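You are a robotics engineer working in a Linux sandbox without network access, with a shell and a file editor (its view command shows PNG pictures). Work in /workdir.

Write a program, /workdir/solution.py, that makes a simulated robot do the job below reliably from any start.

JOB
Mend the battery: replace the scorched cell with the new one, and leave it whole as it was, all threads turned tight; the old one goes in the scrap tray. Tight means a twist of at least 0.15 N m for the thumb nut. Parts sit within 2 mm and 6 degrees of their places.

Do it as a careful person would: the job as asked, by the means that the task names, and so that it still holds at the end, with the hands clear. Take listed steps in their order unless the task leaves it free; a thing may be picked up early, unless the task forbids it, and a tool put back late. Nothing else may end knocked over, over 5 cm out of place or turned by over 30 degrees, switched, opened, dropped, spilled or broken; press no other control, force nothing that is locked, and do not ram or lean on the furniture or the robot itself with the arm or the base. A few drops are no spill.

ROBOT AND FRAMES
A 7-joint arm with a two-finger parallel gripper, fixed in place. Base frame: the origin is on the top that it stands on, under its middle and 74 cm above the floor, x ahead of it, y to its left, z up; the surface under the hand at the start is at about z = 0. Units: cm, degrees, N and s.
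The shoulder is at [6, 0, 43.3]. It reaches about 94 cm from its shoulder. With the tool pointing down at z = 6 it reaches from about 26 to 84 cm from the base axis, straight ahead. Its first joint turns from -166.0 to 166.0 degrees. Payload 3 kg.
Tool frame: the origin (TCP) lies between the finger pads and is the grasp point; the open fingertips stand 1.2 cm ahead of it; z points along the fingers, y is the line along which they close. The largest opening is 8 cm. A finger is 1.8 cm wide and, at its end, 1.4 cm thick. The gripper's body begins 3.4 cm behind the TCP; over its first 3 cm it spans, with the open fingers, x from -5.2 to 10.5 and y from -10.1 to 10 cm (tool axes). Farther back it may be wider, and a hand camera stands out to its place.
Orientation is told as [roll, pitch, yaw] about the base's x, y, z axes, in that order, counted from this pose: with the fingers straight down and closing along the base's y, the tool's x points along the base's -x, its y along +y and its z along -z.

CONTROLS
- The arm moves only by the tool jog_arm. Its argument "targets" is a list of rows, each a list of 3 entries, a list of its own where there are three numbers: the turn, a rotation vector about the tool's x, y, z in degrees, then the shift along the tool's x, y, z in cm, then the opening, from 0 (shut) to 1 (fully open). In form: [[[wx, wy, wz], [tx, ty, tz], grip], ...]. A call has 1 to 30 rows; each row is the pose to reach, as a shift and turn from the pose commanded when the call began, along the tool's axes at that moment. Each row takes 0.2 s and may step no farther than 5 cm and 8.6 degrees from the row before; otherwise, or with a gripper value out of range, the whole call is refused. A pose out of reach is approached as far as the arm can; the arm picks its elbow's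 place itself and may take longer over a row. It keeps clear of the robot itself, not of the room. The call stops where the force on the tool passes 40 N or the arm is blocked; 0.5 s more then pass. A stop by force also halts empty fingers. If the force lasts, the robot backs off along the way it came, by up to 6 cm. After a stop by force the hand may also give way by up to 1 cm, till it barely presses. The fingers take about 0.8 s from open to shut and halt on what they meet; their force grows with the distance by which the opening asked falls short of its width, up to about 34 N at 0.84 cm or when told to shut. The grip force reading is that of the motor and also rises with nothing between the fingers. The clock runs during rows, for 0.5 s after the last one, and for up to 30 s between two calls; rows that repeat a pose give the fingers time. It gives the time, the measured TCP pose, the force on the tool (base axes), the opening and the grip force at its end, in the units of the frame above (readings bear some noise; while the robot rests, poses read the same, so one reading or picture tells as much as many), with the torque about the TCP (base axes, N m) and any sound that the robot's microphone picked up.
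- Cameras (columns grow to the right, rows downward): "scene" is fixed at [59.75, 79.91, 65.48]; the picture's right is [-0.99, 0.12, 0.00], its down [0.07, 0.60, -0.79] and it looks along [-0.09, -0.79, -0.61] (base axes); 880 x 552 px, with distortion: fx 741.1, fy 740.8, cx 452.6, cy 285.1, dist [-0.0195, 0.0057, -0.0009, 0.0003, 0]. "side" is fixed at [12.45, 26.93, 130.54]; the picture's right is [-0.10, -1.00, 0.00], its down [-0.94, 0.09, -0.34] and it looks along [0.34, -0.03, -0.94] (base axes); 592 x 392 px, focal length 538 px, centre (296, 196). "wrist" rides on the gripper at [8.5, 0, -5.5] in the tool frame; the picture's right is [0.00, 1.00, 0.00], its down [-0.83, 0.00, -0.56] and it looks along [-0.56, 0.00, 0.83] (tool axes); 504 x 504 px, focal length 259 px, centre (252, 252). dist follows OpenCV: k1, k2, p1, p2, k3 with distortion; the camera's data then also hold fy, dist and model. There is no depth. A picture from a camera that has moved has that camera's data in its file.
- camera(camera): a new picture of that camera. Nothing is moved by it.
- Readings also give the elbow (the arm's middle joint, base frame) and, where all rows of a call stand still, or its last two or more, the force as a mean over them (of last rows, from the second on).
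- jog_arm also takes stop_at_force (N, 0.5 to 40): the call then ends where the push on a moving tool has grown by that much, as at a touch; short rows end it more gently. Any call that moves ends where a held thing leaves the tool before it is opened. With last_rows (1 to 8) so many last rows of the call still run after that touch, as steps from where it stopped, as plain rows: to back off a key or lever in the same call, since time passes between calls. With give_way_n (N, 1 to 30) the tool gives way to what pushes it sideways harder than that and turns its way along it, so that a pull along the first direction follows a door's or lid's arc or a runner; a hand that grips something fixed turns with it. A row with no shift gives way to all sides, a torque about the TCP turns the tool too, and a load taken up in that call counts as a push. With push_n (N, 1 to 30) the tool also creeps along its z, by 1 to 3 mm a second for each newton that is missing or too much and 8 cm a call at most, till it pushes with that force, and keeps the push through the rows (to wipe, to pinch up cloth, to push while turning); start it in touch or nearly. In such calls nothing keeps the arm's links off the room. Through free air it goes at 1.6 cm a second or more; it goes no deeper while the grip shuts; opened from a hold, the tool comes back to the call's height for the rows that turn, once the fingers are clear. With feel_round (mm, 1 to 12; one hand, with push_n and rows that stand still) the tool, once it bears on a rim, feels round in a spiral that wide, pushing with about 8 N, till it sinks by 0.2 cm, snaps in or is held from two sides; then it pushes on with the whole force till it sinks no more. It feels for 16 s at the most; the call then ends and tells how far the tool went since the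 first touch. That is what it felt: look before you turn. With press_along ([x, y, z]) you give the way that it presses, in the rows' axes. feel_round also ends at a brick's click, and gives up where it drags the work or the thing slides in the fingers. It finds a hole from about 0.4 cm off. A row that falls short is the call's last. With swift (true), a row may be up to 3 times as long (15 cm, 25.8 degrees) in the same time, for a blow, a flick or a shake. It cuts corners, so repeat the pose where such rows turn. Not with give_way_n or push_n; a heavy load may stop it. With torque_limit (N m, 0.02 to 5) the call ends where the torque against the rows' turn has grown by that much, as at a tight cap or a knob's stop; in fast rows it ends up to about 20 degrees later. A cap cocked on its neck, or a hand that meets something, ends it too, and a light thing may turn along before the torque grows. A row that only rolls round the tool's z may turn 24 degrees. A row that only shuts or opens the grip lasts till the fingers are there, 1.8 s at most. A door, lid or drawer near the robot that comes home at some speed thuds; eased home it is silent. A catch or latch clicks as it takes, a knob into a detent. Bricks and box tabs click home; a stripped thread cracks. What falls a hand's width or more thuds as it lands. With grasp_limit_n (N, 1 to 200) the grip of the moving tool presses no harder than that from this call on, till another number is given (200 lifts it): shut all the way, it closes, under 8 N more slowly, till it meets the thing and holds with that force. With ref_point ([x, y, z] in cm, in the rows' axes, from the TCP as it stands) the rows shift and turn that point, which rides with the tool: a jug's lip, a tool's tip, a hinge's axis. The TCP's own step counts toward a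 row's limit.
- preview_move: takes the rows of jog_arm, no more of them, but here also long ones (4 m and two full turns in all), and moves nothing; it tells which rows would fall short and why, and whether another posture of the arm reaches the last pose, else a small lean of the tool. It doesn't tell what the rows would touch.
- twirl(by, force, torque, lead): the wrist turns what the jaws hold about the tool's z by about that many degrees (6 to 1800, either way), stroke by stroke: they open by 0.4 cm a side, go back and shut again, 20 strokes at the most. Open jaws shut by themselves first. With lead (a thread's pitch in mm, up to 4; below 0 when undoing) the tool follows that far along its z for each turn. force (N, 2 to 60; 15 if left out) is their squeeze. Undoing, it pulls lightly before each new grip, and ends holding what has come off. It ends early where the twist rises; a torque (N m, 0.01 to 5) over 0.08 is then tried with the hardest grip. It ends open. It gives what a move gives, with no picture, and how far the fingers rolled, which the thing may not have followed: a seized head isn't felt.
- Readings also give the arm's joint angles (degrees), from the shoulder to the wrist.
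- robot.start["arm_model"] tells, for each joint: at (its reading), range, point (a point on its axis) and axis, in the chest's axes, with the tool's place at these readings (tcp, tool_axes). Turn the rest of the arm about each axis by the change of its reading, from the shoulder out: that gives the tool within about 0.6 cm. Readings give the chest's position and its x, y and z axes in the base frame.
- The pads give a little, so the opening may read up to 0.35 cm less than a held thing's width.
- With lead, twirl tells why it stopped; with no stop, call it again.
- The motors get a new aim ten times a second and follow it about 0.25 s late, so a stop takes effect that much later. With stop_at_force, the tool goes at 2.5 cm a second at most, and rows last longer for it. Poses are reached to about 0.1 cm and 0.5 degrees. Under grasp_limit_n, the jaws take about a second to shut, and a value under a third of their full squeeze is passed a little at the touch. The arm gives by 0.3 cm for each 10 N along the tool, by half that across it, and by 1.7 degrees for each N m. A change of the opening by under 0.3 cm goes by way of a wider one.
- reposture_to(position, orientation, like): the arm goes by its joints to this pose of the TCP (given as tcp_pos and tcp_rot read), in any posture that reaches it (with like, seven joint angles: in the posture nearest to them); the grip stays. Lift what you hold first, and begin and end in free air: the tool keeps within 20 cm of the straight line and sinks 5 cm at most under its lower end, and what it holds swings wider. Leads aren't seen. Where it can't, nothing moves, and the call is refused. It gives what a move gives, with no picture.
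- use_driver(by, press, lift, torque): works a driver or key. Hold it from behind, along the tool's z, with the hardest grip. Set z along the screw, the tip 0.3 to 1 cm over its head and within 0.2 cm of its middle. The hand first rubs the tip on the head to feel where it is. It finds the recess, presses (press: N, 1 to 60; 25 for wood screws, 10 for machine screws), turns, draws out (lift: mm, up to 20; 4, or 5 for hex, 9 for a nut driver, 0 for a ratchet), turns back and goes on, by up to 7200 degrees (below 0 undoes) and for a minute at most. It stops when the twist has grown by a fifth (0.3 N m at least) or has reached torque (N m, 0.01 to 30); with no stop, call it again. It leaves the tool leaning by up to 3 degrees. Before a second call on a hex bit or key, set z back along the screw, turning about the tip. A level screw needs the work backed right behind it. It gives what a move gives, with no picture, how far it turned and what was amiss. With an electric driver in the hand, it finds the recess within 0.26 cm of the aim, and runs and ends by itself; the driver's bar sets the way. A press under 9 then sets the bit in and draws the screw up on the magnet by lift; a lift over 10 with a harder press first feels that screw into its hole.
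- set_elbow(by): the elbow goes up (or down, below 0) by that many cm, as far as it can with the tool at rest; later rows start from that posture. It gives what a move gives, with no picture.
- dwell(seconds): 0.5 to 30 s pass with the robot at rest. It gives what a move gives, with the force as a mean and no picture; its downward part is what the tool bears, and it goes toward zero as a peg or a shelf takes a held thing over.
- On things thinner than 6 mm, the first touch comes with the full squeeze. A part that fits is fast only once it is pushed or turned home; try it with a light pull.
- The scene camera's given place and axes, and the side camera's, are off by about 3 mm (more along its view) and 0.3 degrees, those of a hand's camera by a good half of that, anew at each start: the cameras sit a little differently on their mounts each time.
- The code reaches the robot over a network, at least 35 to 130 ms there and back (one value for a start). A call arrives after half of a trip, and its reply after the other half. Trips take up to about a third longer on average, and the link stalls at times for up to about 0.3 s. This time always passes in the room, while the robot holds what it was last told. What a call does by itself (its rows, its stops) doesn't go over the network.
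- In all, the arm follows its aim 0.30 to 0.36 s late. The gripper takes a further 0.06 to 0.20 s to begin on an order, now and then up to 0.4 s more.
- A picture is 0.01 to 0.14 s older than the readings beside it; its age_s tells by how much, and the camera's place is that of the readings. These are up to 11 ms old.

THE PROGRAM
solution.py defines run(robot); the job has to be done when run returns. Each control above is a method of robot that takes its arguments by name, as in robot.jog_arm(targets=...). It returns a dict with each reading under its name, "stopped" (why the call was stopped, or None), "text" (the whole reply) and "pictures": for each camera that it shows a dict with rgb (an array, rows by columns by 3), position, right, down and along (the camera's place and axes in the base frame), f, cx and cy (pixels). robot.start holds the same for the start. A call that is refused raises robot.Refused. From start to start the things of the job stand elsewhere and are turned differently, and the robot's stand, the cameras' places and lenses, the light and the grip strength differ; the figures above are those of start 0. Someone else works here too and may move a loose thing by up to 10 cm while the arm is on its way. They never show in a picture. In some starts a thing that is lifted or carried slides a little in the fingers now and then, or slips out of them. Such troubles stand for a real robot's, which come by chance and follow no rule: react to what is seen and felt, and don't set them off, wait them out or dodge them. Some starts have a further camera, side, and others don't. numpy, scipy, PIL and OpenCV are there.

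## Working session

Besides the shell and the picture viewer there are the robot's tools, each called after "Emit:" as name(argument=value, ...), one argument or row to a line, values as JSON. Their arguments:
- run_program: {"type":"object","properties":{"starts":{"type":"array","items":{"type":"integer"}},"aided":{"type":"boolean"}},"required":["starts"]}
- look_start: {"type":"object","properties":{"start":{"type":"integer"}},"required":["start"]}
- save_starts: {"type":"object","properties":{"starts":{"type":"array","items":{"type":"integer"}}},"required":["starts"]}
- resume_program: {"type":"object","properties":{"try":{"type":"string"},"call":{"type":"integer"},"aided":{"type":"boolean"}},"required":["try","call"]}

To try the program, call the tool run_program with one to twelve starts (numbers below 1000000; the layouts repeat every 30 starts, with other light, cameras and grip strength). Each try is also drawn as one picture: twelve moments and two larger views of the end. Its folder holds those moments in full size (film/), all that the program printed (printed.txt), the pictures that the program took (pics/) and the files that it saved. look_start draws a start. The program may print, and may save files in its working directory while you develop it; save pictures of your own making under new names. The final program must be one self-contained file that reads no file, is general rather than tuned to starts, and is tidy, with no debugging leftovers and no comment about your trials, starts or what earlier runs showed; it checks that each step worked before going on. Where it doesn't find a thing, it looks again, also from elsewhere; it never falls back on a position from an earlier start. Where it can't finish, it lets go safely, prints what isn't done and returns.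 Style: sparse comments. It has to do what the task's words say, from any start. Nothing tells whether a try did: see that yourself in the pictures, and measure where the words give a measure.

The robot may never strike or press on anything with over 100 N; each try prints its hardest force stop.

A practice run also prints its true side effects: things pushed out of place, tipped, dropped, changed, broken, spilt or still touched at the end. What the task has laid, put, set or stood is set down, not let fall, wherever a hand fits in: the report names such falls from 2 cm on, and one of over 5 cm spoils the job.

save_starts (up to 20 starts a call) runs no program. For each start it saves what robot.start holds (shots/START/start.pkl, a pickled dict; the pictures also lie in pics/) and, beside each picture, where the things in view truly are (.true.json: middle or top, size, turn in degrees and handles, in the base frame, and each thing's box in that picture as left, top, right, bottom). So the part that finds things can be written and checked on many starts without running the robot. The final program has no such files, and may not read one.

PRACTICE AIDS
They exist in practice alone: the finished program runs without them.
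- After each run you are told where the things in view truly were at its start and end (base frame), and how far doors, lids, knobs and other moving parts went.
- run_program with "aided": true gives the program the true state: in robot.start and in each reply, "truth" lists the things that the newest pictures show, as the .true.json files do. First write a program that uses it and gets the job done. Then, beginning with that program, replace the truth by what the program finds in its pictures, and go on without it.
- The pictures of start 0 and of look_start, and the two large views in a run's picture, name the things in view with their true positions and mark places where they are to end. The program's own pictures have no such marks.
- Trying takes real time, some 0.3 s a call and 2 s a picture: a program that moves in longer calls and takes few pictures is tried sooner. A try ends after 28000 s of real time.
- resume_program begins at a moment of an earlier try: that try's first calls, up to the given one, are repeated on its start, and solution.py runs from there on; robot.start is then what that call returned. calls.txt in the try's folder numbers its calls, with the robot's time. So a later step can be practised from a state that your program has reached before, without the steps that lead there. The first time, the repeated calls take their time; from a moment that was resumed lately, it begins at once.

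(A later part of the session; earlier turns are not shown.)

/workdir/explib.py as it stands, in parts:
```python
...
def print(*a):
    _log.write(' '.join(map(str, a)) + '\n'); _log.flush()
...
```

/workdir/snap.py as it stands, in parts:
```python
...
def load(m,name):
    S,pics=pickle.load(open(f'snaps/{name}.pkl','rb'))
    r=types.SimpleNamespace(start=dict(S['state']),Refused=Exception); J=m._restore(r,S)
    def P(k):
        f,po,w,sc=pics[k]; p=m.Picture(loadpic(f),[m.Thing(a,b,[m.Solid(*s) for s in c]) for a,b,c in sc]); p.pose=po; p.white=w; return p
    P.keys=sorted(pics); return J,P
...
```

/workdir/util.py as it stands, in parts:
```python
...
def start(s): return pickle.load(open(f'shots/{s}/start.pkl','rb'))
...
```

```bash
cd /workdir && sed -n 1148,1570p solution.py
```

```text
# ---------------------------------------------------------------- picking and placing

Grip = namedtuple("Grip", "cost at across width depth toe")
Grasp = namedtuple("Grasp", "cost tool grip")
Stroke = namedtuple("Stroke", "opening path")

# Where to grip a part, in its own frame. `depth` is how far that point lies ahead of the TCP, and
# `toe` how far the fingertips must stay above the part's lowest point.
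BY_ENDS = Grip(60, (0, 0, 0), Z, 6.5, 0.35, 0.15)
GRIPS = {
    "nut": [Grip(0, (0, 0, 0.235), Y, 2.25, 0.485, 0.13)],
    "new cell": [Grip(5 * (2.6 - z), (0, 0, z), Y, 1.82, 0.35, 0.15) for z in (2.6, 1.3, 0, -1.3, -2.6)] + [BY_ENDS],
    "old cell": [Grip(cost, (0, 0, z), Y, 1.82, 0.35, 0.15) for cost, z in enumerate((2.6, 0, -2.6))] + [BY_ENDS],
    "plate": [Grip(0, (0, 0, 0.6), Y, 1.6, 0.82, 0.33), Grip(30, (0, 0, 0.6), X, 2.8, 0.82, 0.33),
              Grip(40, (0, 0, 1.2), X, 2.8, 0.55, 0.33)]
    + [Grip(50, (0, y, 0.52), Z, 1.3, 0.8, 0.15) for y in (-0.4, 0.4)]
    + [Grip(60 + abs(x), (x, 0, 0), Y, 2.4, 0.7, 0.55) for x in (0, -3, 3, -6, 6)],
    "cover": [Grip(3 * abs(x) + 8 * (2 - z), (x, 0, z), Y, 3.8, 0.3, 0.3)
              for x in (0, -2, 2, -4, 4, -6, 6) for z in (2, -2)]
    + [Grip(0, (x, y, 0), Z, 6.5, 0.3, 0.3) for x in (-6.9, 6.9) for y in (-1.3, 1.3)],
}
SPARE = 1.3
# Near the board the hand cannot lean far; set down so far short of upright, a part tips the rest of the way.
SHORT_OF_UPRIGHT = {"nut": (0, 25, 52), "plate": (0, 20, 50, 65)}
SINKING, BETWEEN_PADS = (0.02, 0.02, 0.6, 0.2, 0.3, 0.2), (0.3, 0.04, 0.3, 0.5, 6, 0.7)


def first_of(options):
    return next((option for option in options if option is not None), None)


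def on_rim(thing, grip):
    return thing.kind in ROUND and not grip.across[2]


def opening_for(thing, in_hand):
    """How wide the fingers open to let go of a part that is held like this."""
    grip = min(GRIPS[thing.kind], key=lambda g: norm(apply(in_hand, g.at)) - 9 * abs(in_hand[1, :3] @ g.across))
    return grip.width + SPARE


def elbow_room(part, thing):
    """How much room a part leaves the hand at another thing; the taller it is, the less."""
    return part.distance(thing.points()) - 1.2 * np.ptp(part.corners()[:, 2])


def turning_steps(thing):
    """The part's directions that could point up after one more move, on its way to standing upright."""
    up = thing.pose[2, :3]
    if thing.kind in ROUND:
        aside = up * (1, 1, 0) if abs(up[2]) < 0.98 else thing.pose[1, :3] * (1, 1, 0)
        halfway = [apply(pose(turn=turn * Z), aside / norm(aside)) for turn in range(0, 360, 30) if up[2] < -0.3]
    else:
        halfway = [X, -X] if thing.kind == "cover" and up[2] < 0.3 else []
    steps = [(Z, short) for short in SHORT_OF_UPRIGHT.get(thing.kind, (0,))]
    steps += [(way, 16 * (thing.kind == "nut")) for way in halfway]
    return [apply(pose(turn=swing(way, up) * short / max(angle(way, up), 1)), way)
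            for way, short in steps if 1.3 * short <= angle(way, up) < 125] + [up]


class Hand:
    def __init__(self, bench):
        self.bench, self.arm = bench, bench.arm
        self.as_seen = self.bias = np.eye(4)
        self.room_wanted, self.taken_spots = {}, []

    # -- planning

    def grasps(self, thing, up):
        """Tool poses that grip the thing as it lies and could set it down with `up` on top, the plainest first."""
        bench, out = self.bench, []
        sky, bottom, points = thing.pose[2, :3], thing.bottom(), thing.points()
        spins = bearing(sky if abs(sky[2]) < 0.99 else bench.frame[:3, 0] @ thing.pose[:3, :3]) + np.arange(0, 360, 15)
        for grip, spin in [(g, spin) for g in GRIPS[thing.kind] for spin in (spins if on_rim(thing, g) else (0, 180))]:
            frame = pose(grip.at, swing(Y, grip.across)) @ pose(turn=spin * Z)
            hand, shut = hand_shape(grip.width + SPARE), hand_shape(grip.width + 0.3)[:6]
            for pitch in range(0, 360, 5 if thing.kind == "nut" else 10) if abs(frame[:3, 1] @ sky) < 0.6 else ():
                local = frame @ pose(turn=pitch * Y) @ DOWN @ pose(-grip.depth * Z)
                now, later = angle(-local[:3, 2], sky), angle(-local[:3, 2], up)
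                if now > 52 or later > 72:
                    continue
                tool = thing.pose @ local
                lift = max(0, bottom + grip.toe - Thing("hand", tool, hand[:6]).bottom())
                tool = moved(tool, lift * Z)
                fingers, body = (Thing("hand", tool, part) for part in (hand[:6] + shut, hand[6:]))
                if lift < 0.8 and fingers.distance(points) > 0.05 and body.distance(points) > 0.4:
                    cost = grip.cost + max(now, 0.8 * later) + abs(yaw_and_lean(tool)[0] - bench.yaw) / 20
                    out.append(Grasp(cost + 30 * abs(tool[2, 1]), tool, grip))
        return sorted(out, key=lambda grasp: grasp.cost)

    def choose_grasp(self, thing, up, usable):
        """The plainest grasp that the hand has room for, and whose pose of the part in the hand is usable."""
        bench, grasps = self.bench, self.grasps(thing, up)
        for margin in (0.7, 0.3, 0.12) if thing in bench.loose else (0.2,):
            for grasp in list(grasps):
                if bench.can_lower(grasp.tool, grasp.grip.width + SPARE, thing, margin):
                    if usable(inverse(grasp.tool) @ thing.pose):
                        return grasp
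                    grasps = [other for other in grasps if other is not grasp]
        return None

    def free_places(self, thing):
        """Poses on the board, the handiest first: near, in easy reach, and with little under the way there."""
        bench, out = self.bench, []
        turned = min(yaw_and_lean(self.arm.aim)[0] - bench.yaw, 90)
        clutter = cKDTree(np.vstack([t.points()[:, :2] for t in bench.others(thing)]))
        spine = apply(thing.pose, np.outer(np.linspace(-1, 1, 5), thing.solids[0].half * X))
        for x, y in itertools.product(np.arange(-28, 29, 2.0), np.arange(-13.5, 14, 1.5)):
            at = bench.spot(x, y, 0)
            reach, way = norm((at - SHOULDER)[:2]), (at - thing.at)[:2]
            if not 35 < reach < 75 or abs(x) < 11 and abs(y) < 7:
                continue
            below = clutter.query(spine[:, :2] + np.linspace(0, 1, 12)[:, None, None] * way, distance_upper_bound=2)[0]
            cost = norm(way) * (1 + size(thing) / 3 * np.mean(below.min(1) < 2))
            cost += 3 * max(0, 44 - reach, reach - 68) + max(0, abs(y) - 10)
            # The nuts go behind the pack and the cover to one side, which leaves the front to the plate.
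            in_front = y * bench.front > 0
            cost += 5 * (in_front == (thing.kind == "nut")) + 22 * (in_front and thing.kind != "plate" and abs(x) < 11)
            cost += 60 * any(norm((at - spot)[:2]) < 7 for spot in self.taken_spots)
            if thing is not bench.new_cell:
                cost += 1.5 * max(0, 14.25 - norm((at - bench.new_cell.at)[:2]))
            out += [(cost + abs(turn - turned) * (1 + size(thing)) / 90, x, y, turn) for turn in (0, 90, -90, 180)]
        return [bench.frame @ pose((x, y, 0), turn * Z) for _, x, y, turn in sorted(out)]

    @staticmethod
    def holding_at(place, in_hand, up=Z):
        """The tool pose that holds a part at a place with `up` on top, the hand turned as the place is."""
        tool = with_up(up) @ inverse(in_hand)
        return place @ pose(turn=-yaw_and_lean(tool)[0] * Z) @ tool

    def parking(self, thing, in_hand, up):
        """A tool pose that sets the part down on the bare board, or None."""
        bench, opening = self.bench, opening_for(thing, in_hand)
        level = self.holding_at(np.eye(4), in_hand, up)
        level = moved(level, (BOARD_TOP - thing.posed(level @ in_hand).bottom()) * Z)
        levels = [moved(level, z * Z) for z in np.arange(0, 1.35 if thing.kind == "nut" and up[2] < 0 else 0.15, 0.1)]
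        level = next((t for t in levels if bench.clears_ground(bench.frame @ t, opening)), None)
        if level is None:
            return None
        for room, place in itertools.product((2.5, 1.2) if up[2] > 0.8 else (8, 5, 2.5, 1.2), self.free_places(thing)):
            tool = place @ level
            load = thing.posed(tool @ in_hand)
            if (bench.on_board(load.corners(), 1.0).all() and bench.gap(load, [thing]) > room
                    and all(elbow_room(load, other) > least for other, least in self.room_wanted.items())
                    and bench.can_lower(tool, opening, thing, min(0.6 * room, 1.5))
                    and (room < 2 or self.can_go_on(thing, load, yaw_and_lean(tool)[0]))):
                return tool
        return None

    def can_go_on(self, thing, load, yaw):
        """Whether, set down like this, an overturned plate could be rolled over or a nut be gripped from above."""
        if thing.kind == "plate" and tilt(load) > 78:
            return self.rolling(thing, load.pose) is not None
        return thing.kind != "nut" or self.bench.can_lower(tool_pose(load.at + Z, yaw), 2 * size(thing) + SPARE, thing)

    def stroke(self, thing, place, tool, opening, way, far, rise):
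        """A rising push with the fingertips from behind a part at this place, or None if there is no room for it."""
        bench, lying = self.bench, thing.posed(place)
        while Thing("hand", tool, hand_shape(opening)[:6]).distance(lying.points()) < 0.4:
            tool = moved(tool, -0.1 * way)
        path = [moved(tool, by * way + up * rise * Z) for by, up in ((0, 0), (2.5, 0.65), (0.65 * far, 0.85), (far, 1))]
        pushed = [thing.posed(moved(place, share * far * way)) for share in (0.25, 0.5, 0.75, 1)]
        room = min(0.5, bench.gap(lying, [thing]) - 0.1)
        if (all(bench.on_board(t.corners()).all() and bench.gap(t, [thing]) > room for t in pushed)
                and all(bench.can_lower(t, opening, thing, 0.2) for t in path)):
            return Stroke(opening, path)
        return None

    def rolling(self, plate, place):
        """A stroke against a long edge that rolls the overturned plate face up, or None."""
        across, low = np.cross(Z, place[:3, 0]), at_height(place, BOARD_TOP + 1.4)[:3, 3]
        return first_of(self.stroke(plate, place, tool_pose(low, bearing(way) + turn), 4.5, way, 7.5, 1.7)
                        for way in (across, -across) if way @ place[:3, 2] < 0.3 for turn in (0, 180))

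    def pushing_out(self, thing):
        """A stroke that moves a part away from beside the pack, or None. An overhanging finger would wedge it."""
        bench, top = self.bench, thing.corners()[:, 2].max()
        along, out = (bench.frame[:3, :2] * np.sign(apply(inverse(bench.frame), thing.at)[:2])).T
        ways = [np.cos(aside) * out + np.sin(aside) * along for aside in np.radians((0, 30, -30, 60, 88))]
        length = thing.pose[:3, thing.solids[0].half.argmax()]
        if abs(length[2]) < 0.1:
            ways.insert(3, length * np.copysign(1, length @ along))
        tools = [tool_pose(thing.at, bearing(out) + turn, lean * np.cross(Z, out)) @ pose(-1.2 * Z)
                 for turn, lean in ((180, 0), (0, 0), (180, 20), (0, 25), (0, 38))]
        starts = [(resting(Thing("hand", tool, hand_shape(0)[:6]), z), min(top - z - 0.2, 1))
                  for z in (BOARD_TOP + 0.2, JIG_TOP + 0.25) if z < top - 0.4 for tool in tools]
        return first_of(self.stroke(thing, thing.pose, tool, 0, way, far, rise)
                        for way in ways for far in (9, 5) for tool, rise in starts if tool[:3, 2] @ way > -0.05)

    # -- picking

    def reach_for(self, thing, up=Z, usable=lambda in_hand: True):
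        """Looks at the thing again and brings the open fingers round it. Returns the grasp, if there is one."""
        arm, bench = self.arm, self.bench
        for looks_left in (3, 2, 1, 0):
            bench.find_lost()
            grasp = self.choose_grasp(thing, up, usable)
            if grasp is None:
                return None
            above = backed(grasp.tool, 3.5)
            bench.travel(at_height(above, max(OVER_PACK, above[2, 3])))
            pictures = [bench.look()]
            if not (looks_left and bench.recheck(pictures + [bench.look("scene")])):
                break
        relative = inverse(thing.pose) @ grasp.tool
        arm.jaws(grasp.grip.width + SPARE)
        arm.move(above)
        pictures.append(bench.look())
        place, quality = refine(thing, pictures, bench.others(thing), FLAT, spans=(12, 7, 4, 2.5, 2))
        if thing not in bench.loose:
            place = place if norm(place[:3, 3] - thing.at) < 0.2 else thing.pose
        elif quality < least_quality(thing) or bench.evidence(thing, pictures[1:]).share(place) < 0.55:
            bench.lose(thing)
            raise Setback("it is not where it was")
        thing.pose, tool = place, place @ relative
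        if thing.kind == "new cell" and tilt(thing) < 20 and bench.polarity * white_ring(thing, pictures) < -0.5:
            thing.pose = place @ pose(turn=180 * X)
            raise Setback("it stands on its head")
        arm.move(backed(tool, 2.8))
        if not any(arm.creep(backed(tool, 0.1), 4) for _ in range(2)):
            if arm.tool[2, 3] > tool[2, 3] + 0.3:
                if thing in bench.loose:
                    bench.lose(thing)
                raise Setback("the hand met something on its way down")
            tool = at_height(tool, arm.tool[2, 3] + 0.05)
        arm.settle(tool)
        return grasp

    def pick(self, thing, up=Z, usable=lambda in_hand: True):
        """Grips the thing and lifts it clear; says whether there was a way to."""
        grasp = self.reach_for(thing, up, usable)
        if grasp is None:
            return False
        self.arm.jaws(0)
        self.take(thing, grasp.grip)
        self.lift()
        return True

    def take(self, thing, grip):
        """Notes how a thing that has just been gripped sits in the hand."""
        arm, bench = self.arm, self.bench
        if not -0.45 < arm.opening - grip.width < 0.2:
            arm.jaws(max(arm.opening, grip.width + SPARE))
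            bench.lose(thing)
            raise Setback("the fingers did not close on it")
        arm.grip, arm.held_width, bench.held = 0.0, arm.opening, thing
        between = inverse(arm.tool) @ thing.pose @ pose(grip.at)
        if on_rim(thing, grip):
            squared = swing(between[:3, 2], between[:3, 2] * (1, 0, 1))
        else:
            across = between[:3, :3] @ grip.across
            squared = swing(across, across * Y)
        bench.in_hand = moved(between, -between[1, 3] * Y, squared) @ inverse(pose(grip.at))
        thing.pose = arm.tool @ bench.in_hand
        place, quality = refine(thing, [bench.look()], bench.others(thing), BETWEEN_PADS, arm.tool[:3, :3])
        if quality < 0.6 or thing.kind == "old cell":
            place = thing.pose
        self.as_seen = inverse(arm.tool) @ place
        # One view judges a small round part's distance poorly, so for these only changes of the view count.
        if thing.kind not in ROUND or norm(place[:3, 3] - thing.at) > 0.45:
            bench.in_hand = self.as_seen
        self.bias = bench.in_hand @ inverse(self.as_seen)
        if thing not in bench.loose:
            bench.loose.append(thing)

    def check_load(self):
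        """Looks whether the held thing has slid between the pads, and takes the plainest motion that explains it."""
        bench, tool = self.bench, self.arm.tool
        picture, others = bench.look(), bench.others(bench.held)
        seen, evidence = bench.held.posed(tool @ self.as_seen), bench.evidence(bench.held, [picture])
        across = tool[:3, 1]
        level = np.cross(Z, across) / norm(across[:2])
        frame = np.column_stack([level, across, np.cross(level, across)])
        moves = [(0.4 * frame[:, 2], 0 * Z), (0.4 * level, 0 * Z), (0 * Z, 5 * across)]
        _, best = refine(seen, [picture], others, (0.004, 0.004, 0.004, 0.03, 0.03, 0.03), spans=(2, 2))
        for spread, ways in ((SINKING, 1), (BETWEEN_PADS, 3)):
            _, far = evidence.climb(seen.pose, moves[:ways])
            place, quality = max((refine(seen.posed(start), [picture], others, spread, frame, wide + (7, 4, 2.5, 2))
                                  for start, wide in ((seen.pose, ()), (seen.pose, (24, 16, 10)), (far, (16, 10)))),
                                 key=lambda fit: fit[1])
            if quality > max(best + 0.12, 0.58):
                self.as_seen = inverse(tool) @ place
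                bench.in_hand = self.bias @ self.as_seen
            best = max(best, quality)
        bench.held.pose = tool @ bench.in_hand
        return picture

    def lift(self):
        """Draws the load straight up, gently, till it is off the ground and off the pack."""
        arm, bench = self.arm, self.bench
        load = bench.held.posed(arm.tool @ bench.in_hand)
        height = 1.5
        while height < 12 and bench.gap(load.posed(moved(load.pose, height * Z))) < 0.9:
            height += 0.5
        top = moved(arm.aim, height * Z)
        if not any(arm.creep(top, force) for force in (6, 9, 12, 12)):
            raise Setback("it sticks")

    # -- placing

    def set_down(self, planner):
        """Carries the load to the tool pose that the planner gives, feels for the ground and lets go."""
        arm, bench = self.arm, self.bench
        tool, planned, heights = None, None, []
        for _ in range(10):
            pictures = [self.check_load(), bench.look("scene")]
            changed = bench.recheck(pictures) | bench.glimpse_lost(pictures)
            if tool is None or changed or abs(apply(planned - bench.in_hand, skin(bench.held.kind))).max() > 0.4:
                planned, tool = bench.in_hand, planner(bench.in_hand)
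                if tool is None:
                    raise Setback("there is no room to set it down")
                heights = [max(tool[2, 3] + 5, 13), tool[2, 3] + 2.5]
                if norm((tool - arm.aim)[:2, 3]) < 1.5:
                    del heights[0]
            if not heights:
                break
            bench.travel(at_height(tool, heights.pop(0)))
        else:
            raise Setback("things do not stay where they were")
        if arm.creep(moved(tool, 0.5 * Z), 3) or arm.creep(moved(tool, 0.5 * Z), 3):
            leeway = Thing("hand", tool, hand_shape(0)[6:]).bottom() - BOARD_TOP - 0.3
            arm.creep(moved(tool, -min(1.0, leeway) * Z), 2.5, 0.12)
        if arm.tool[2, 3] > tool[2, 3] + min(1.6, size(bench.held)):
            self.taken_spots.append(apply(tool, bench.in_hand[:3, 3]))
            raise Setback("something is in the way")
        self.check_load()
        self.let_go()

    def let_go(self):
        arm = self.arm
        self.bench.held = None
        arm.jaws(arm.opening + (SPARE if arm.held_width else 0.4))
        self.rise()

    def rise(self):
        arm = self.arm
        arm.creep(backed(arm.aim, 2.5), 6)
        if arm.aim[2, 3] < OVER_PACK:
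            arm.move(at_height(arm.aim, OVER_PACK))

    def park(self, up=Z):
        thing = self.bench.held
        self.set_down(lambda in_hand: self.parking(thing, in_hand, up))
        askew = swing(thing.pose[:3, :3] @ up, Z)
        thing.pose = resting(thing.posed(moved(thing.pose, turn=askew)))
        if max(norm(askew), angle(up, Z), norm(yaw_and_lean(self.arm.aim)[1])) > 7:
            self.bench.lose(thing)

    def shift(self, thing):
        """Moves a part to a free place, turning it as far toward upright as one grasp allows; says whether it could."""
        for up in turning_steps(thing):
            if self.pick(thing, up, lambda in_hand: self.parking(thing, in_hand, up) is not None):
                self.park(up)
                return True
        return False

    def push(self, thing, stroke):
        """Makes the stroke, if there is one, and says so."""
        arm = self.arm
        if stroke is None:
            return False
        self.bench.travel(at_height(stroke.path[0], OVER_PACK))
        arm.jaws(stroke.opening)
        arm.move(moved(stroke.path[0], 3 * Z))
        self.bench.lose(thing)
        for tool in stroke.path:
            if not any(arm.creep(tool, 4, 0.3) for _ in range(2)):
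                break
        self.rise()
        return True

    def make_room(self, thing):
        """Moves a loose part away from beside the thing; says whether it could."""
        room = {part: elbow_room(part, thing) for part in self.bench.loose if part is not thing and part.kind in GRIPS}
        try:
            for part, least in itertools.product(sorted(room, key=room.get), (4, -2)):
                self.room_wanted = {thing: least}
                if room[part] < least - 0.5 and self.shift(part):
                    return True
            return False
        finally:
            self.room_wanted = {}

    def tidy(self, thing):
        """Brings a part a step nearer to standing upright and free; says whether it could."""
        low = abs(thing.bottom() - BOARD_TOP) < 0.3 and thing.corners()[:, 2].max() < BOARD_TOP + 3.3
        return (low and thing.kind == "plate" and tilt(thing) > 80 and self.push(thing, self.rolling(thing, thing.pose))
                or self.shift(thing)
                or low and self.bench.jig.distance(thing.points()) < 8 and self.push(thing, self.pushing_out(thing))
                or self.make_room(thing))

    def recover(self):
        """Gets the hand free again after a setback."""
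        arm, bench = self.arm, self.bench
        if bench.held and not arm.held_width:
            bench.held.pose = arm.tool @ bench.in_hand
            bench.lose(bench.held)
            bench.held = None
            arm.call("dwell", seconds=3)
        if bench.held:
            self.lift()
            self.check_load()
            rests = turning_steps(bench.held) + RESTS[bench.held.kind]
            self.park(next((up for up in rests if self.parking(bench.held, bench.in_hand, up) is not None), Z))
        else:
            self.rise()

    def give_up(self):
        """Lets go of any load safely and lifts the hand away."""
        arm = self.arm
        for _ in range(3):
            with suppress(Setback):
                self.recover()
                break
        with suppress(Setback):
            if self.bench.held:
                arm.creep(at_height(arm.aim, 1.5), 3, 0.3)
                self.let_go()
        with suppress(Setback):
            arm.move(at_height(arm.aim, max(28, arm.aim[2, 3])))


# ---------------------------------------------------------------- the job
```

```bash
cd /workdir && sed -n 1570,1901p solution.py; sed -n 175,600p runs/033_start29016/calls.txt | awk '{printf "%s:%s:%s  ", $1,$2,$4} END {print ""}'
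```

```text
# ---------------------------------------------------------------- the job

THREAD_MM, THREAD_LENGTH, TWIRL_N, TIGHTEN_NM = 0.8, 0.45, 30, 0.24
# Heights above its seat at which a part first comes between others, meets its studs or well, and counts as
# having gone in; how far aside it may be when it meets them, and the height of that mouth in its own frame.
Entry = namedtuple("Entry", "clear meets home leeway mouth")
ENTRIES = {"nut": Entry(0.9, 0.9, 0.7, 0.1, -0.7), "new cell": Entry(6.5, 2.0, 0.8, 0.1, -3.25),
           "plate": Entry(2.9, 2.9, 0.6, 0.14, 0), "cover": Entry(7.4, 1.15, 0.45, 0.14, 3.25)}
LYING = (0, 10, 22, 30, 37)
ANY_SLOPE = LYING + (90, 50)
OFFSETS = np.stack(np.meshgrid(*[np.arange(-0.6, 0.61, 0.03)] * 2), -1).reshape(-1, 2)


class Job:
    def __init__(self, robot):
        self.arm = Arm(robot)
        self.bench = Bench(self.arm)
        self.hand = Hand(self.bench)
        self.plate = self.old_cell = None
        self.cells, self.seats = [], {}
        self.laid_down = False

    def seat(self, thing):
        return self.bench.holder.pose @ pose((self.seats.get(thing, 0), 0, SEAT[thing.kind]))

    def on_seat(self, thing, place):
        off = inverse(self.seat(thing)) @ place
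        leeway = 0.75 if thing.kind == "nut" else 0.3
        return norm(off[:2, 3]) < 0.35 and abs(off[2, 3]) < leeway and angle(off[:3, 2], Z) < 7

    def note_seated(self, thing, place):
        self.bench.release(thing)
        thing.pose = at_height(self.seat(thing), place[2, 3]) if thing.kind == "nut" else self.seat(thing)

    def find_lost(self, thing):
        """Finds whatever has strayed; a part that fell back into its place no longer counts as loose."""
        bench, seat = self.bench, self.seat(thing)
        if thing in bench.lost and norm((thing.at - seat[:3, 3])[:2]) < 8:
            self.check_seat(thing, seat, max(map(headroom, bench.lost)))
        bench.find_lost()
        if thing in bench.loose and self.on_seat(thing, thing.pose):
            self.note_seated(thing, thing.pose)

    def check_seat(self, thing, expected, height=0):
        """Looks from two sides whether a part sits in its place; if not, it will be looked for."""
        bench = self.bench
        over = at_height(expected, max(height, OVER_PACK + 1))[:3, 3]
        pictures = [bench.look_from(over, bench.yaw + turn) for turn in (90, 0)]
        place, quality = refine(thing.posed(expected), pictures, bench.others(thing), (0.15, 0.15, 0.3, 3, 3, 3))
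        # Against the black holder, the charred cell shows by its edges alone.
        shown = quality > 0.58 if thing is self.old_cell else bench.evidence(thing, pictures).share(place) > 0.55
        if shown and quality > 0.45 and self.on_seat(thing, place):
            self.note_seated(thing, place)
        else:
            bench.lose(thing)

    def survey(self):
        bench = self.bench
        bench.survey()
        self.seats = dict(zip(bench.nuts, (-STUD_X, STUD_X)))
        self.plate = Thing("plate", bench.frame @ pose(SEAT["plate"] * Z))
        self.cells = [Thing("cell", bench.frame @ pose((i * WELL_PITCH, 0, SEAT["cell"]))) for i in range(-2, 3)]
        bench.things += [self.plate] + self.cells

    # -- taking apart

    def spin(self, nut, until, **options):
        """Twirls a nut on its stud till the robot reports the given end. Returns how far the fingers rolled."""
        if self.hand.reach_for(nut) is None:
            raise Failure("the hand cannot get at a thumb nut")
        rolled = 0
        for _ in range(6):
            stopped = self.arm.call("twirl", force=TWIRL_N, **options)
            rolled += self.arm.state.get("fingers rolled", 0)
            if until in stopped:
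                return rolled
        self.arm.jaws(GRIPS["nut"][0].width + SPARE)
        self.bench.lose(nut)
        raise Setback("a thumb nut does not follow its thread")

    def unscrew(self, nut):
        grip = GRIPS["nut"][0]
        self.spin(nut, "come off", by=-1800, lead=-THREAD_MM)
        nut.pose = at_height(nut.pose, self.arm.tool[2, 3] - grip.at[2] - grip.depth)
        self.hand.take(nut, grip)
        self.hand.lift()

    def remove(self, thing):
        """Takes a part off the pack and stands it on the board, upright and free."""
        bench, hand = self.bench, self.hand
        for _ in range(6):
            self.find_lost(thing)
            if thing.kind == "nut" and thing not in bench.loose:
                self.unscrew(thing)
                hand.park()
            elif bench.stands_free(thing) or not hand.tidy(thing):
                break
        if thing not in bench.loose:
            raise Failure(f"the hand cannot get at the {thing.kind}")

    def find_scorched(self):
        """The scorched cell is the one whose sleeve is not green; the others alternate, which tells its way up."""
        bench = self.bench
        for x, side in itertools.product((0, 2), (bench.front, -bench.front)):
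            picture = bench.look_from(bench.spot(x, 0, OVER_PACK), bench.yaw - 90 * side)
            sleeve = [(across, 0.8 * side, z) for across in (-0.3, 0, 0.3) for z in np.arange(0, 2.9, 0.2)]
            green = [sample(picture.mask("green"), picture.project(apply(cell.pose, sleeve))[None]).mean()
                     for cell in self.cells]
            first, second = np.argsort(green)[:2]
            if green[second] - green[first] > 0.25:
                break
        else:
            raise Failure("no cell looks scorched")
        self.old_cell = self.cells[first]
        self.old_cell.kind, self.old_cell.solids = "old cell", SHAPES["old cell"]
        self.seats[self.old_cell] = self.seats[bench.new_cell] = (first - 2) * WELL_PITCH
        votes = [white_ring(cell, [picture]) * (-1) ** abs(i - first)
                 for i, cell in enumerate(self.cells) if i != first]
        bench.polarity = -1 if sum(votes) < -1 else 1

    def tray_place(self, in_hand, slopes=ANY_SLOPE):
        """A tool pose that lays the old cell in the tray as flat as the hand can, or None."""
        bench, cell = self.bench, self.old_cell
        if bench.tray in bench.lost:
            return None
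        slant = np.degrees(np.arctan2(in_hand[0, 2], -in_hand[2, 2]))
        options, opening, shifts = [], opening_for(cell, in_hand) + 0.1, (0, -1.2, 1.2, -2.5, 2.5)
        for steep, side, turn, shift in itertools.product(slopes, (1, -1), range(0, 360, 30), shifts):
            lean = (side * steep - slant) % 180 - 90
            cost = (110 if steep == 50 else steep) + 0.5 * abs(lean)
            cost += 12 * abs(np.sin(np.radians(turn))) + 2 * abs(shift)
            if abs(lean) < 65:
                options.append((cost, lean, turn, shift))
        for _, lean, turn, shift in sorted(options):
            tool = pose(turn=turn * Z) @ DOWN @ pose(turn=-lean * Y)
            load = cell.posed(tool @ in_hand)
            tool = moved(tool, (shift - load.at[0], -load.at[1], TRAY_FLOOR - load.bottom()))
            inside = (abs(cell.posed(tool @ in_hand).corners()[:, :2]) < (4.9, 3.3)).all()
            tool = at_height(bench.tray.pose, bench.tray.bottom() - BOARD_TOP) @ tool
            if (inside and bench.can_lower(tool, opening, cell, 0.1)
                    and bench.hand_fits(moved(tool, 0.5 * Z), opening, cell, 0.5)):
                return tool
        return None

    def pick_old_cell(self, slopes):
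        cell = self.old_cell
        return self.hand.pick(cell, cell.pose[2, :3], lambda in_hand: self.tray_place(in_hand, slopes) is not None)

    def in_tray(self):
        return self.bench.in_tray(self.old_cell.at) and self.old_cell.bottom() < self.bench.tray.at[2] - 0.2

    def scrap(self):
        bench, hand, cell = self.bench, self.hand, self.old_cell
        for _ in range(6):
            self.find_lost(cell)
            if bench.recheck([bench.look(), bench.look("scene")]):
                self.find_lost(cell)
            done = self.laid_down and self.in_tray()
            if not done and (self.pick_old_cell(LYING) or self.pick_old_cell(ANY_SLOPE)):
                hand.set_down(self.tray_place)
                self.laid_down = True
                bench.lose(cell)
                self.arm.call("dwell", seconds=2)
            elif self.in_tray():
                bench.release(cell)
                return
            elif not hand.tidy(cell):
                raise Failure("the hand cannot get at the old cell")
        raise Failure("the old cell does not stay in the tray")

    # -- putting together

    def find_studs(self):
        bench = self.bench
        pictures = [bench.look_from(bench.spot(x, 0, OVER_PACK), bench.yaw + turn)
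                    for x, turn in ((0, -90), (0, 0), (9, 0))]
        place, quality = refine(bench.holder.posed(bench.frame), pictures, bench.others(bench.holder),
                                (0.06, 0.06, 0.001, 0.001, 0.001, 0.4), spans=(4, 2.5, 2))
        if quality > 0.5:
            bench.holder.pose = place

    def seating(self, thing, in_hand):
        seat = self.seat(thing)
        return self.hand.holding_at(seat, in_hand) if thing.kind in ROUND else seat @ inverse(in_hand)

    def can_seat(self, thing, in_hand):
        tool = self.seating(thing, in_hand)
        return (norm(yaw_and_lean(tool)[1]) < (3 if thing.kind == "nut" else 25) and in_hand[2, 3] > 0.4
                and self.bench.can_lower(tool, opening_for(thing, in_hand), thing, 0.1))

    def insert(self):
        """Lowers the held part onto its seat; where it meets a rim instead, tries again a little to the side."""
        arm, bench, hand = self.arm, self.bench, self.hand
        thing = bench.held
        entry, seat = ENTRIES[thing.kind], self.seat(thing)
        rests = THREAD_LENGTH if thing.kind == "nut" else 0

        def tool_at(height, offset=(0, 0)):
            return moved(self.seating(thing, bench.in_hand), seat[:3, :3] @ (*offset, height))

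        def mouth():
            return apply(inverse(seat) @ arm.tool @ bench.in_hand, entry.mouth * Z) - entry.mouth * Z

        hand.check_load()
        bench.travel(tool_at(entry.clear + 2.0))
        hand.check_load()
        if entry.clear > entry.meets:
            arm.settle(tool_at(entry.clear + 0.6))
            if not any(arm.creep(tool_at(entry.meets + 0.6), 3.5) for _ in range(2)):
                raise Setback("it does not go in")
        odds = 1 / (1 + ((OFFSETS / (0.13, 0.09)) ** 2).sum(1)) ** 1.5
        hover = entry.meets + 0.4
        for _ in range(14):
            if thing.kind != "new cell":
                hand.check_load()
            offset = OFFSETS[odds.argmax()]
            arm.settle(tool_at(hover, offset), apply(bench.in_hand, entry.mouth * Z))
            for height, force, step in ((entry.meets - 0.5, 4, 0.1), (0.4, 6, 0.3), (-0.8, 5, 0.12)):
                target = tool_at(height, offset)
                if target[2, 3] < arm.aim[2, 3] and not arm.creep(target, force, step):
                    if mouth()[2] < rests + 0.15 or not arm.creep(target, force + 2, step):
                        break
            if thing.kind == "new cell" and abs(mouth()[2] - entry.meets) < 0.6:
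                arm.follow([arm.aim] * 2, push_n=6, feel_round=4, press_along=(-arm.aim[2, :3]).tolist())
                arm.aim = arm.tool
            if mouth()[2] < entry.home:
                return
            odds *= 1 - 0.97 * np.exp(-(norm(OFFSETS - mouth()[:2], axis=1) / entry.leeway) ** 4)
            hover = max(entry.meets, mouth()[2]) + 0.4
            arm.creep(at_height(arm.aim, tool_at(hover + 0.1)[2, 3]), 10)
        raise Setback("it does not go in")

    def refit(self, thing):
        arm, bench, hand = self.arm, self.bench, self.hand
        for _ in range(10):
            self.find_lost(thing)
            if thing not in bench.loose:
                return
            if tilt(thing) < 45:
                self.find_studs()
            if not hand.pick(thing, Z, lambda in_hand: self.can_seat(thing, in_hand)):
                if not hand.tidy(thing):
                    raise Failure(f"the hand cannot get at the {thing.kind}")
                continue
            self.insert()
            thing.pose = at_height(self.seat(thing), (arm.tool @ bench.in_hand)[2, 3])
            if thing.kind == "nut":
                bench.held = arm.held_width = None
                arm.call("twirl", by=360, force=TWIRL_N, lead=THREAD_MM)
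            hand.let_go()
            self.check_seat(thing, thing.pose)
        raise Failure(f"the {thing.kind} does not stay in its place")

    def tighten(self, nut):
        rolled = self.spin(nut, "torque asked for", by=1800, lead=THREAD_MM, torque=TIGHTEN_NM)
        self.hand.let_go()
        self.check_seat(nut, self.seat(nut))
        self.find_lost(nut)
        return rolled

    def screw_on(self, nut):
        for _ in range(4):
            self.refit(nut)
            rolled = self.tighten(nut)
            if nut not in self.bench.loose and (rolled > 1200 or nut.at[2] < SEAT["nut"] + 0.25):
                return
            # A nut that goes tight while it is still high is cocked: start it anew.
            self.remove(nut)
        raise Failure("a thumb nut does not run down its thread")

    def leave(self):
        bench = self.bench
        self.check_seat(bench.cover, bench.cover.pose)
        self.find_lost(bench.cover)
        bench.travel(tool_pose(within_reach(bench.spot(0, 0, 28)), bench.yaw))
        if bench.cover in bench.loose:
            raise Failure("the cover does not sit right")

    # -- the whole

    def steps(self):
        bench = self.bench
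        return [
            ("find the battery, the new cell and the tray", self.survey),
            ("take off the first thumb nut", lambda: self.remove(bench.nuts[0])),
            ("take off the second thumb nut", lambda: self.remove(bench.nuts[1])),
            ("take off the cover", lambda: self.remove(bench.cover)),
            ("take off the contact plate", lambda: self.remove(self.plate)),
            ("find the scorched cell", self.find_scorched),
            ("put the scorched cell in the scrap tray", self.scrap),
            ("put in the new cell", lambda: self.refit(bench.new_cell)),
            ("put back the contact plate", lambda: self.refit(self.plate)),
            ("put back the cover", lambda: self.refit(bench.cover)),
            ("screw the first thumb nut tight", lambda: self.screw_on(bench.nuts[0])),
            ("screw the second thumb nut tight", lambda: self.screw_on(bench.nuts[1])),
            ("check that the first thumb nut is still tight", lambda: self.tighten(bench.nuts[0])),
            ("check the cover and stand clear", self.leave),
        ]

    def persist(self, step):
        last = None
        for attempt in range(12):
            try:
                if attempt:
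                    self.hand.recover()
                step()
                return
            except Setback as why:
                last = why
        raise Failure(str(last))

    def mend(self):
        """Does the job; returns the steps that are not done."""
        steps, undone = self.steps(), []
        for i, (name, step) in enumerate(steps):
            try:
                self.persist(step)
            except Failure as why:
                print(f"Could not {name}: {why}.")
                self.hand.give_up()
                # With the old cell out of its well, the pack can still be put together.
                if step != self.scrap or self.old_cell not in self.bench.loose:
                    return undone + [name for name, _ in steps[i:]]
                self.bench.release(self.old_cell)
                undone.append(name)
        return undone


def run(robot):
    undone = Job(robot).mend()
    print("Not done: " + "; ".join(undone) + "." if undone else "The battery is mended.")
175:595.6:camera  176:596.0:camera  177:599.2:jog_arm  178:600.8:jog_arm  179:600.9:camera  180:601.3:camera  181:603.1:jog_arm  182:603.1:camera  183:603.6:camera  184:605.4:jog_arm  185:607.3:jog_arm  186:607.3:camera  187:609.4:jog_arm  188:611.3:jog_arm  189:613.0:jog_arm  190:615.9:jog_arm  191:616.1:camera  192:616.1:camera  193:617.3:jog_arm  194:618.8:jog_arm  195:618.8:camera  196:620.5:jog_arm  197:622.4:jog_arm  198:623.9:jog_arm  199:624.9:jog_arm  200:626.0:jog_arm  201:627.1:jog_arm  202:628.3:jog_arm  203:628.4:camera  204:631.0:jog_arm  205:631.0:camera  206:631.7:camera  207:636.0:jog_arm  208:637.5:jog_arm  209:637.6:camera  210:638.2:camera  211:640.4:jog_arm  212:640.5:camera  213:641.1:camera  214:642.7:jog_arm  215:644.5:jog_arm  216:644.6:camera  217:646.9:jog_arm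  218:648.8:jog_arm  219:650.7:jog_arm  220:655.7:jog_arm  221:657.3:jog_arm  222:657.4:camera  223:657.4:camera  224:657.5:camera  225:665.3:jog_arm  226:665.4:camera  227:665.4:camera  228:667.1:jog_arm  229:668.5:jog_arm  230:668.6:camera  231:670.1:jog_arm  232:672.0:jog_arm  233:673.5:jog_arm  234:674.7:jog_arm  235:674.8:camera  236:678.7:jog_arm  237:678.7:camera  238:679.0:camera  239:681.2:jog_arm  240:685.3:jog_arm  241:687.2:jog_arm  242:687.2:camera  243:687.5:camera  244:689.3:jog_arm  245:689.3:camera  246:689.6:camera  247:691.4:jog_arm  248:693.6:jog_arm  249:693.6:camera  250:695.0:jog_arm  251:696.8:jog_arm  252:698.5:jog_arm  253:701.0:dwell  254:702.3:jog_arm  255:704.4:jog_arm  256:708.3:jog_arm  257:708.3:camera  258:708.4:camera  259:708.5:camera  260:712.0:jog_arm  261:714.0:jog_arm  262:714.1:camera  263:717.8:jog_arm  264:717.9:camera  265:721.6:jog_arm  266:723.2:set_elbow  267:724.6:jog_arm  268:724.7:camera  269:725.5:camera  270:725.6:camera  271:727.4:jog_arm  272:732.2:jog_arm  273:734.3:jog_arm  274:734.4:camera  275:738.1:jog_arm  276:738.1:camera  277:740.0:jog_arm  278:740.1:camera  279:743.3:jog_arm  280:743.3:camera  281:743.4:camera  282:744.7:jog_arm  283:746.3:jog_arm  284:746.3:camera  285:747.9:jog_arm  286:749.8:jog_arm  287:751.2:jog_arm  288:752.3:jog_arm  289:753.4:jog_arm  290:753.4:camera  291:754.9:jog_arm  292:755.0:camera  293:757.1:jog_arm  294:759.2:jog_arm  295:759.2:camera  296:761.0:jog_arm  297:762.0:jog_arm  298:763.1:jog_arm  299:765.8:jog_arm  300:767.2:jog_arm  301:768.3:jog_arm  302:769.4:jog_arm  303:771.9:jog_arm  304:773.4:jog_arm  305:775.2:jog_arm  306:776.3:jog_arm  307:778.1:jog_arm  308:779.8:jog_arm  309:781.4:jog_arm  310:785.0:jog_arm  311:785.1:camera  312:788.8:jog_arm  313:788.8:camera  314:792.6:jog_arm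  315:794.1:jog_arm  316:794.1:camera  317:797.9:jog_arm  318:797.9:camera  319:799.8:jog_arm  320:799.9:camera  321:803.9:jog_arm  322:803.9:camera  323:804.0:camera  324:805.6:jog_arm  325:807.5:jog_arm  326:807.5:camera  327:809.2:jog_arm  328:811.0:jog_arm  329:812.5:jog_arm  330:813.6:jog_arm  331:814.6:jog_arm  332:815.7:jog_arm  333:816.8:jog_arm  334:816.8:camera  335:818.4:jog_arm  336:818.4:camera  337:821.4:jog_arm  338:825.1:jog_arm  339:825.1:camera  340:825.8:camera  341:828.0:jog_arm  342:830.5:jog_arm  343:832.5:jog_arm  344:834.4:jog_arm  345:835.5:jog_arm  346:837.3:jog_arm  347:838.8:jog_arm  348:840.3:jog_arm  349:844.0:jog_arm  350:844.0:camera  351:847.8:jog_arm  352:847.8:camera  353:851.8:jog_arm  354:853.2:jog_arm  355:853.3:camera  356:857.0:jog_arm  357:857.1:camera  358:859.0:jog_arm  359:859.0:camera  360:862.5:jog_arm  361:862.5:camera  362:862.6:camera  363:863.8:jog_arm  364:865.4:jog_arm  365:865.5:camera  366:867.1:jog_arm  367:869.0:jog_arm  368:870.4:jog_arm  369:871.5:jog_arm  370:872.8:jog_arm  371:872.8:camera  372:874.4:jog_arm  373:874.4:camera  374:877.2:jog_arm  375:879.9:jog_arm  376:879.9:camera  377:881.9:jog_arm  378:882.9:jog_arm  379:884.0:jog_arm  380:887.5:jog_arm  381:887.5:camera  382:889.5:jog_arm  383:890.6:jog_arm  384:891.7:jog_arm  385:894.4:jog_arm  386:895.2:jog_arm  387:897.3:jog_arm  388:898.4:jog_arm  389:900.0:jog_arm  390:901.5:jog_arm  391:903.0:jog_arm  392:906.7:jog_arm  393:906.8:camera  394:910.5:jog_arm  395:910.5:camera  396:914.4:jog_arm  397:915.9:jog_arm  398:915.9:camera  399:919.7:jog_arm  400:919.8:camera  401:921.7:jog_arm  402:921.7:camera  403:925.7:jog_arm  404:925.7:camera  405:925.8:camera  406:927.1:jog_arm  407:929.0:jog_arm  408:929.1:camera  409:930.6:jog_arm  410:932.5:jog_arm  411:934.0:jog_arm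  412:935.2:jog_arm  413:935.3:camera  414:936.8:jog_arm  415:936.9:camera  416:939.8:jog_arm  417:943.3:jog_arm  418:943.4:camera  419:943.9:camera  420:945.8:jog_arm  421:947.6:jog_arm  422:949.2:jog_arm  423:950.3:jog_arm  424:950.3:camera  425:952.3:jog_arm  426:953.3:jog_arm  427:954.4:jog_arm  428:955.5:jog_arm  429:957.5:jog_arm  430:959.0:jog_arm  431:960.1:jog_arm  432:960.1:camera  433:962.0:jog_arm  434:963.1:jog_arm  435:964.2:jog_arm  436:965.2:jog_arm  437:967.7:jog_arm  438:969.0:jog_arm  439:1016.9:twirl  440:1018.9:jog_arm  441:1020.7:jog_arm  442:1025.7:jog_arm  443:1026.8:jog_arm  444:1028.3:jog_arm  445:1028.3:camera  446:1032.0:jog_arm  447:1032.1:camera  448:1033.9:jog_arm  449:1034.0:camera  450:1034.0:camera  451:1035.4:jog_arm  452:1036.8:jog_arm  453:1036.9:camera  454:1038.5:jog_arm  455:1040.3:jog_arm  456:1041.8:jog_arm  457:1042.9:jog_arm  458:1110.0:twirl  459:1180.6:twirl  460:1182.1:jog_arm  461:1184.0:jog_arm  462:1185.5:jog_arm  463:1187.0:jog_arm  464:1191.7:jog_arm  465:1191.8:camera  466:1195.5:jog_arm  467:1195.5:camera  468:1199.4:jog_arm  469:1200.9:jog_arm  470:1200.9:camera  471:1204.7:jog_arm  472:1204.7:camera  473:1206.6:jog_arm  474:1206.7:camera  475:1209.2:jog_arm  476:1209.2:camera  477:1209.3:camera  478:1210.9:jog_arm  479:1212.8:jog_arm  480:1212.8:camera  481:1214.4:jog_arm  482:1216.2:jog_arm  483:1217.7:jog_arm  484:1218.8:jog_arm  485:1220.1:jog_arm  486:1220.1:camera  487:1221.6:jog_arm  488:1221.7:camera  489:1224.4:jog_arm  490:1227.1:jog_arm  491:1227.1:camera  492:1227.6:camera  493:1229.5:jog_arm  494:1232.1:jog_arm  495:1262.5:twirl  496:1263.5:jog_arm  497:1265.4:jog_arm  498:1266.9:jog_arm  499:1270.6:jog_arm  500:1270.7:camera  501:1274.4:jog_arm  502:1274.5:camera  503:1276.3:jog_arm  504:1276.4:camera  505:1276.5:camera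  506:1278.0:jog_arm  507:1279.5:jog_arm  508:1279.5:camera  509:1281.2:jog_arm  510:1283.0:jog_arm  511:1284.5:jog_arm  512:1285.6:jog_arm  513:1286.6:jog_arm  514:1287.7:jog_arm  515:1354.2:twirl  516:1425.0:twirl  517:1425.9:jog_arm  518:1427.8:jog_arm  519:1429.2:jog_arm  520:1430.8:jog_arm  521:1434.3:jog_arm  522:1434.3:camera  523:1438.1:jog_arm  524:1438.1:camera  525:1440.7:jog_arm  526:1442.2:jog_arm  527:1442.2:camera  528:1442.3:camera  529:1443.8:jog_arm  530:1445.3:jog_arm  531:1445.3:camera  532:1447.0:jog_arm  533:1448.8:jog_arm  534:1450.3:jog_arm  535:1463.3:twirl  536:1464.6:jog_arm  537:1466.5:jog_arm  538:1468.0:jog_arm  539:1469.5:jog_arm  540:1473.4:jog_arm  541:1473.5:camera  542:1477.2:jog_arm  543:1477.3:camera  544:1481.2:jog_arm  545:1481.2:camera  546:1485.0:jog_arm  547:1485.0:camera  548:1487.2:jog_arm  549:1488.7:jog_arm  
```

```bash
cd /workdir && cat > probe.py <<'EOF'
def run(robot):
    print(robot.start["text"])
    print("STOPPED:", robot.start["stopped"])
EOF
cp probe.py solution.py
```

```text
(no output)
```

Emit:
resume_program(
  try="033_start29016",
  call=439,
)

```text
start 29016: the program ran to its end; ended at 976 s after 0 calls; force stops 0; side effects: pack holder is still touched; picture: runs/035_start29016/film.png
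truly, at the start (base frame, cm): new cell middle [61.1, 34.4, 4.7], turned -6.0 degrees; pack cover middle [59.8, 25.1, 7.0], turned -135.0 degrees; thumb nut middle [64.1, 29.5, 11.0], turned -135.0 degrees; thumb nut middle [55.4, 20.7, 11.0], turned -135.0 degrees; pack scrap top [52.5, 12.7, 1.8], turned 138.0 degrees; cell holder middle [59.8, 25.1, 6.3], turned -135.0 degrees; scrap tray middle [52.5, 12.7, 2.7], turned 138.0 degrees; grey work board middle [59.8, 25.1, 1.4], turned -135.0 degrees
truly, at the end (base frame, cm): battery cell middle [62.7, 28.1, 5.0], turned -135.0 degrees; battery cell middle [61.2, 26.6, 5.0], turned -135.0 degrees; new cell middle [61.1, 34.4, 4.7], turned -5.0 degrees; battery cell middle [58.2, 23.6, 5.0], turned -135.0 degrees; battery cell middle [56.7, 22.0, 5.0], turned -135.0 degrees; contact plate middle [53.4, 13.1, 4.7], turned 156.0 degrees; pack cover middle [43.1, 24.5, 4.6], turned -134.0 degrees; thumb nut middle [53.3, 46.7, 0.7], turned 9.0 degrees; thumb nut middle [47.0, 20.9, 2.1], turned -59.0 degrees; scorched cell middle [59.7, 25.1, 5.0], turned -135.0 degrees; pack scrap top [52.5, 12.7, 1.8], turned 138.0 degrees; cell holder middle [59.7, 25.1, 6.3], turned -135.0 degrees; scrap tray middle [52.5, 12.7, 2.7], turned 138.0 degrees; grey work board middle [59.7, 25.1, 1.4], turned -135.0 degrees; leaflet middle [79.5, 5.3, 13.3], turned -135.0 degrees
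time: 975.6
tcp_pos: [55.77, 20.25, 12.44]
tcp_rot: [0.7, -3.8, 46.0]
contact_force: [0.0, 0.1, 0.5]
mean force: [0.26, 0.07, 0.48]
wrist_torque: [0.01, -0.01, 0.0]
opening: 0.0
gripper_force: 33.2
joint angles: [17.0, 31.1, 4.5, 129.7, -0.3, 16.1, -24.9]
elbow: [27.99, 7.45, 66.13]
chest position: [-0.0, -0.0, 43.29]
chest axes: [[1.0, 0.0, 0.0], [0.0, 1.0, 0.0], [0.0, 0.0, 1.0]]
fingers rolled: 0.0
strokes: 0
stopped: the jaws are shut, and hold nothing
STOPPED: the jaws are shut, and hold nothing
```

```bash
cd /workdir && cp final_033.py solution.py
```

```text
(no output)
```

```bash
cd /workdir && cat cidx.py; cat mont.py; ls runs/033_start29016/pics | wc -l; ls runs/033_start29016/pics | sed -n 1,6p; ls runs/033_start29016/film
```

```text
import sys,glob,os
d=sys.argv[1]; a,b=int(sys.argv[2]),int(sys.argv[3])
calls=[l.split() for l in open(d+'/calls.txt')]
pics=sorted([os.path.basename(p)[:-4] for p in glob.glob(d+'/pics/*.png') if not os.path.basename(p).startswith('000')],key=lambda s:int(s.split('_')[0]))
it=iter(pics); out=[]
for c in calls:
    n=next(it) if c[3]=='camera' else c[3]
    if a<=int(c[0])<=b: out.append(f'{c[0]}@{c[1]}:{n}')
print(' '.join(out))
import sys,cv2,numpy as np,glob
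d=sys.argv[1]; names=sys.argv[3:]; W=int(sys.argv[2]); ims=[]
for n in names:
    f=glob.glob(f'{d}/pics/{n}_*.png')[0]; im=cv2.imread(f); k=W/max(im.shape[:2]); im=cv2.resize(im,None,fx=k,fy=k,interpolation=cv2.INTER_AREA)
    o=np.zeros((W,W,3),np.uint8); o[:im.shape[0],:im.shape[1]]=im[:W,:W]; cv2.putText(o,n,(5,20),0,0.7,(0,255,255),2); ims.append(o)
c=1600//W
while len(ims)%c: ims.append(ims[0]*0)
cv2.imwrite('view/m.png',np.vstack([np.hstack(ims[i:i+c]) for i in range(0,len(ims),c)]))
366
000_scene.json
000_scene.png
000_side.json
000_side.png
000_wrist.json
000_wrist.png
00_0s.png
01_46s.png
02_138s.png
03_359s.png
04_538s.png
05_616s.png
06_690s.png
07_804s.png
08_926s.png
09_1181s.png
10_1276s.png
11_1489s.png
```

```bash
cd /workdir && python3 cidx.py runs/033_start29016 410 470; echo; python3 cidx.py runs/033_start29016 90 112
```

```text
410@932.5:jog_arm 411@934.0:jog_arm 412@935.2:jog_arm 413@935.3:432_wrist 414@936.8:jog_arm 415@936.9:434_wrist 416@939.8:jog_arm 417@943.3:jog_arm 418@943.4:437_wrist 419@943.9:438_wrist 420@945.8:jog_arm 421@947.6:jog_arm 422@949.2:jog_arm 423@950.3:jog_arm 424@950.3:443_wrist 425@952.3:jog_arm 426@953.3:jog_arm 427@954.4:jog_arm 428@955.5:jog_arm 429@957.5:jog_arm 430@959.0:jog_arm 431@960.1:jog_arm 432@960.1:451_wrist 433@962.0:jog_arm 434@963.1:jog_arm 435@964.2:jog_arm 436@965.2:jog_arm 437@967.7:jog_arm 438@969.0:jog_arm 439@1016.9:twirl 440@1018.9:jog_arm 441@1020.7:jog_arm 442@1025.7:jog_arm 443@1026.8:jog_arm 444@1028.3:jog_arm 445@1028.3:465_wrist 446@1032.0:jog_arm 447@1032.1:467_wrist 448@1033.9:jog_arm 449@1034.0:469_wrist 450@1034.0:470_scene 451@1035.4:jog_arm 452@1036.8:jog_arm 453@1036.9:473_wrist 454@1038.5:jog_arm 455@1040.3:jog_arm 456@1041.8:jog_arm 457@1042.9:jog_arm 458@1110.0:twirl 459@1180.6:twirl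 460@1182.1:jog_arm 461@1184.0:jog_arm 462@1185.5:jog_arm 463@1187.0:jog_arm 464@1191.7:jog_arm 465@1191.8:487_wrist 466@1195.5:jog_arm 467@1195.5:489_wrist 468@1199.4:jog_arm 469@1200.9:jog_arm 470@1200.9:492_wrist

90@422.5:twirl 91@469.1:twirl 92@469.1:108_wrist 93@470.6:jog_arm 94@470.7:110_wrist 95@471.1:111_scene 96@473.9:jog_arm 97@476.6:jog_arm 98@480.1:dwell 99@482.0:jog_arm 100@483.7:jog_arm 101@485.6:jog_arm 102@486.7:set_elbow 103@490.4:jog_arm 104@490.4:120_wrist 105@490.5:121_scene 106@490.6:122_side 107@494.1:jog_arm 108@496.4:jog_arm 109@496.4:125_wrist 110@500.1:jog_arm 111@500.2:127_wrist 112@503.9:jog_arm
```

```bash
cd /workdir && python3 mont.py runs/033_start29016 400 432 437 443 451 465 467 469 470 473 487 489 492; for n in 451 465 467 469; do python3 -c "
import json,glob
d=json.load(open(glob.glob('runs/033_start29016/pics/${n}_*.json')[0])); print('$n', {k:d[k] for k in d if k in ('position','along','right')})"; done
```

```text
451 {'position': [48.88, 14.31, 18.93], 'right': [-0.706, 0.7081, 0.004], 'along': [0.4416, 0.4446, -0.7792]}
465 {'position': [61.34, 14.57, 21.07], 'right': [-0.7076, -0.7067, -0.0003], 'along': [-0.3973, 0.398, -0.827]}
467 {'position': [49.25, 14.55, 20.97], 'right': [-0.7076, 0.7066, 0.0029], 'along': [0.3975, 0.4013, -0.8252]}
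469 {'position': [49.35, 14.51, 21.08], 'right': [-0.708, 0.7062, 0.0029], 'along': [0.3973, 0.4017, -0.8252]}
```

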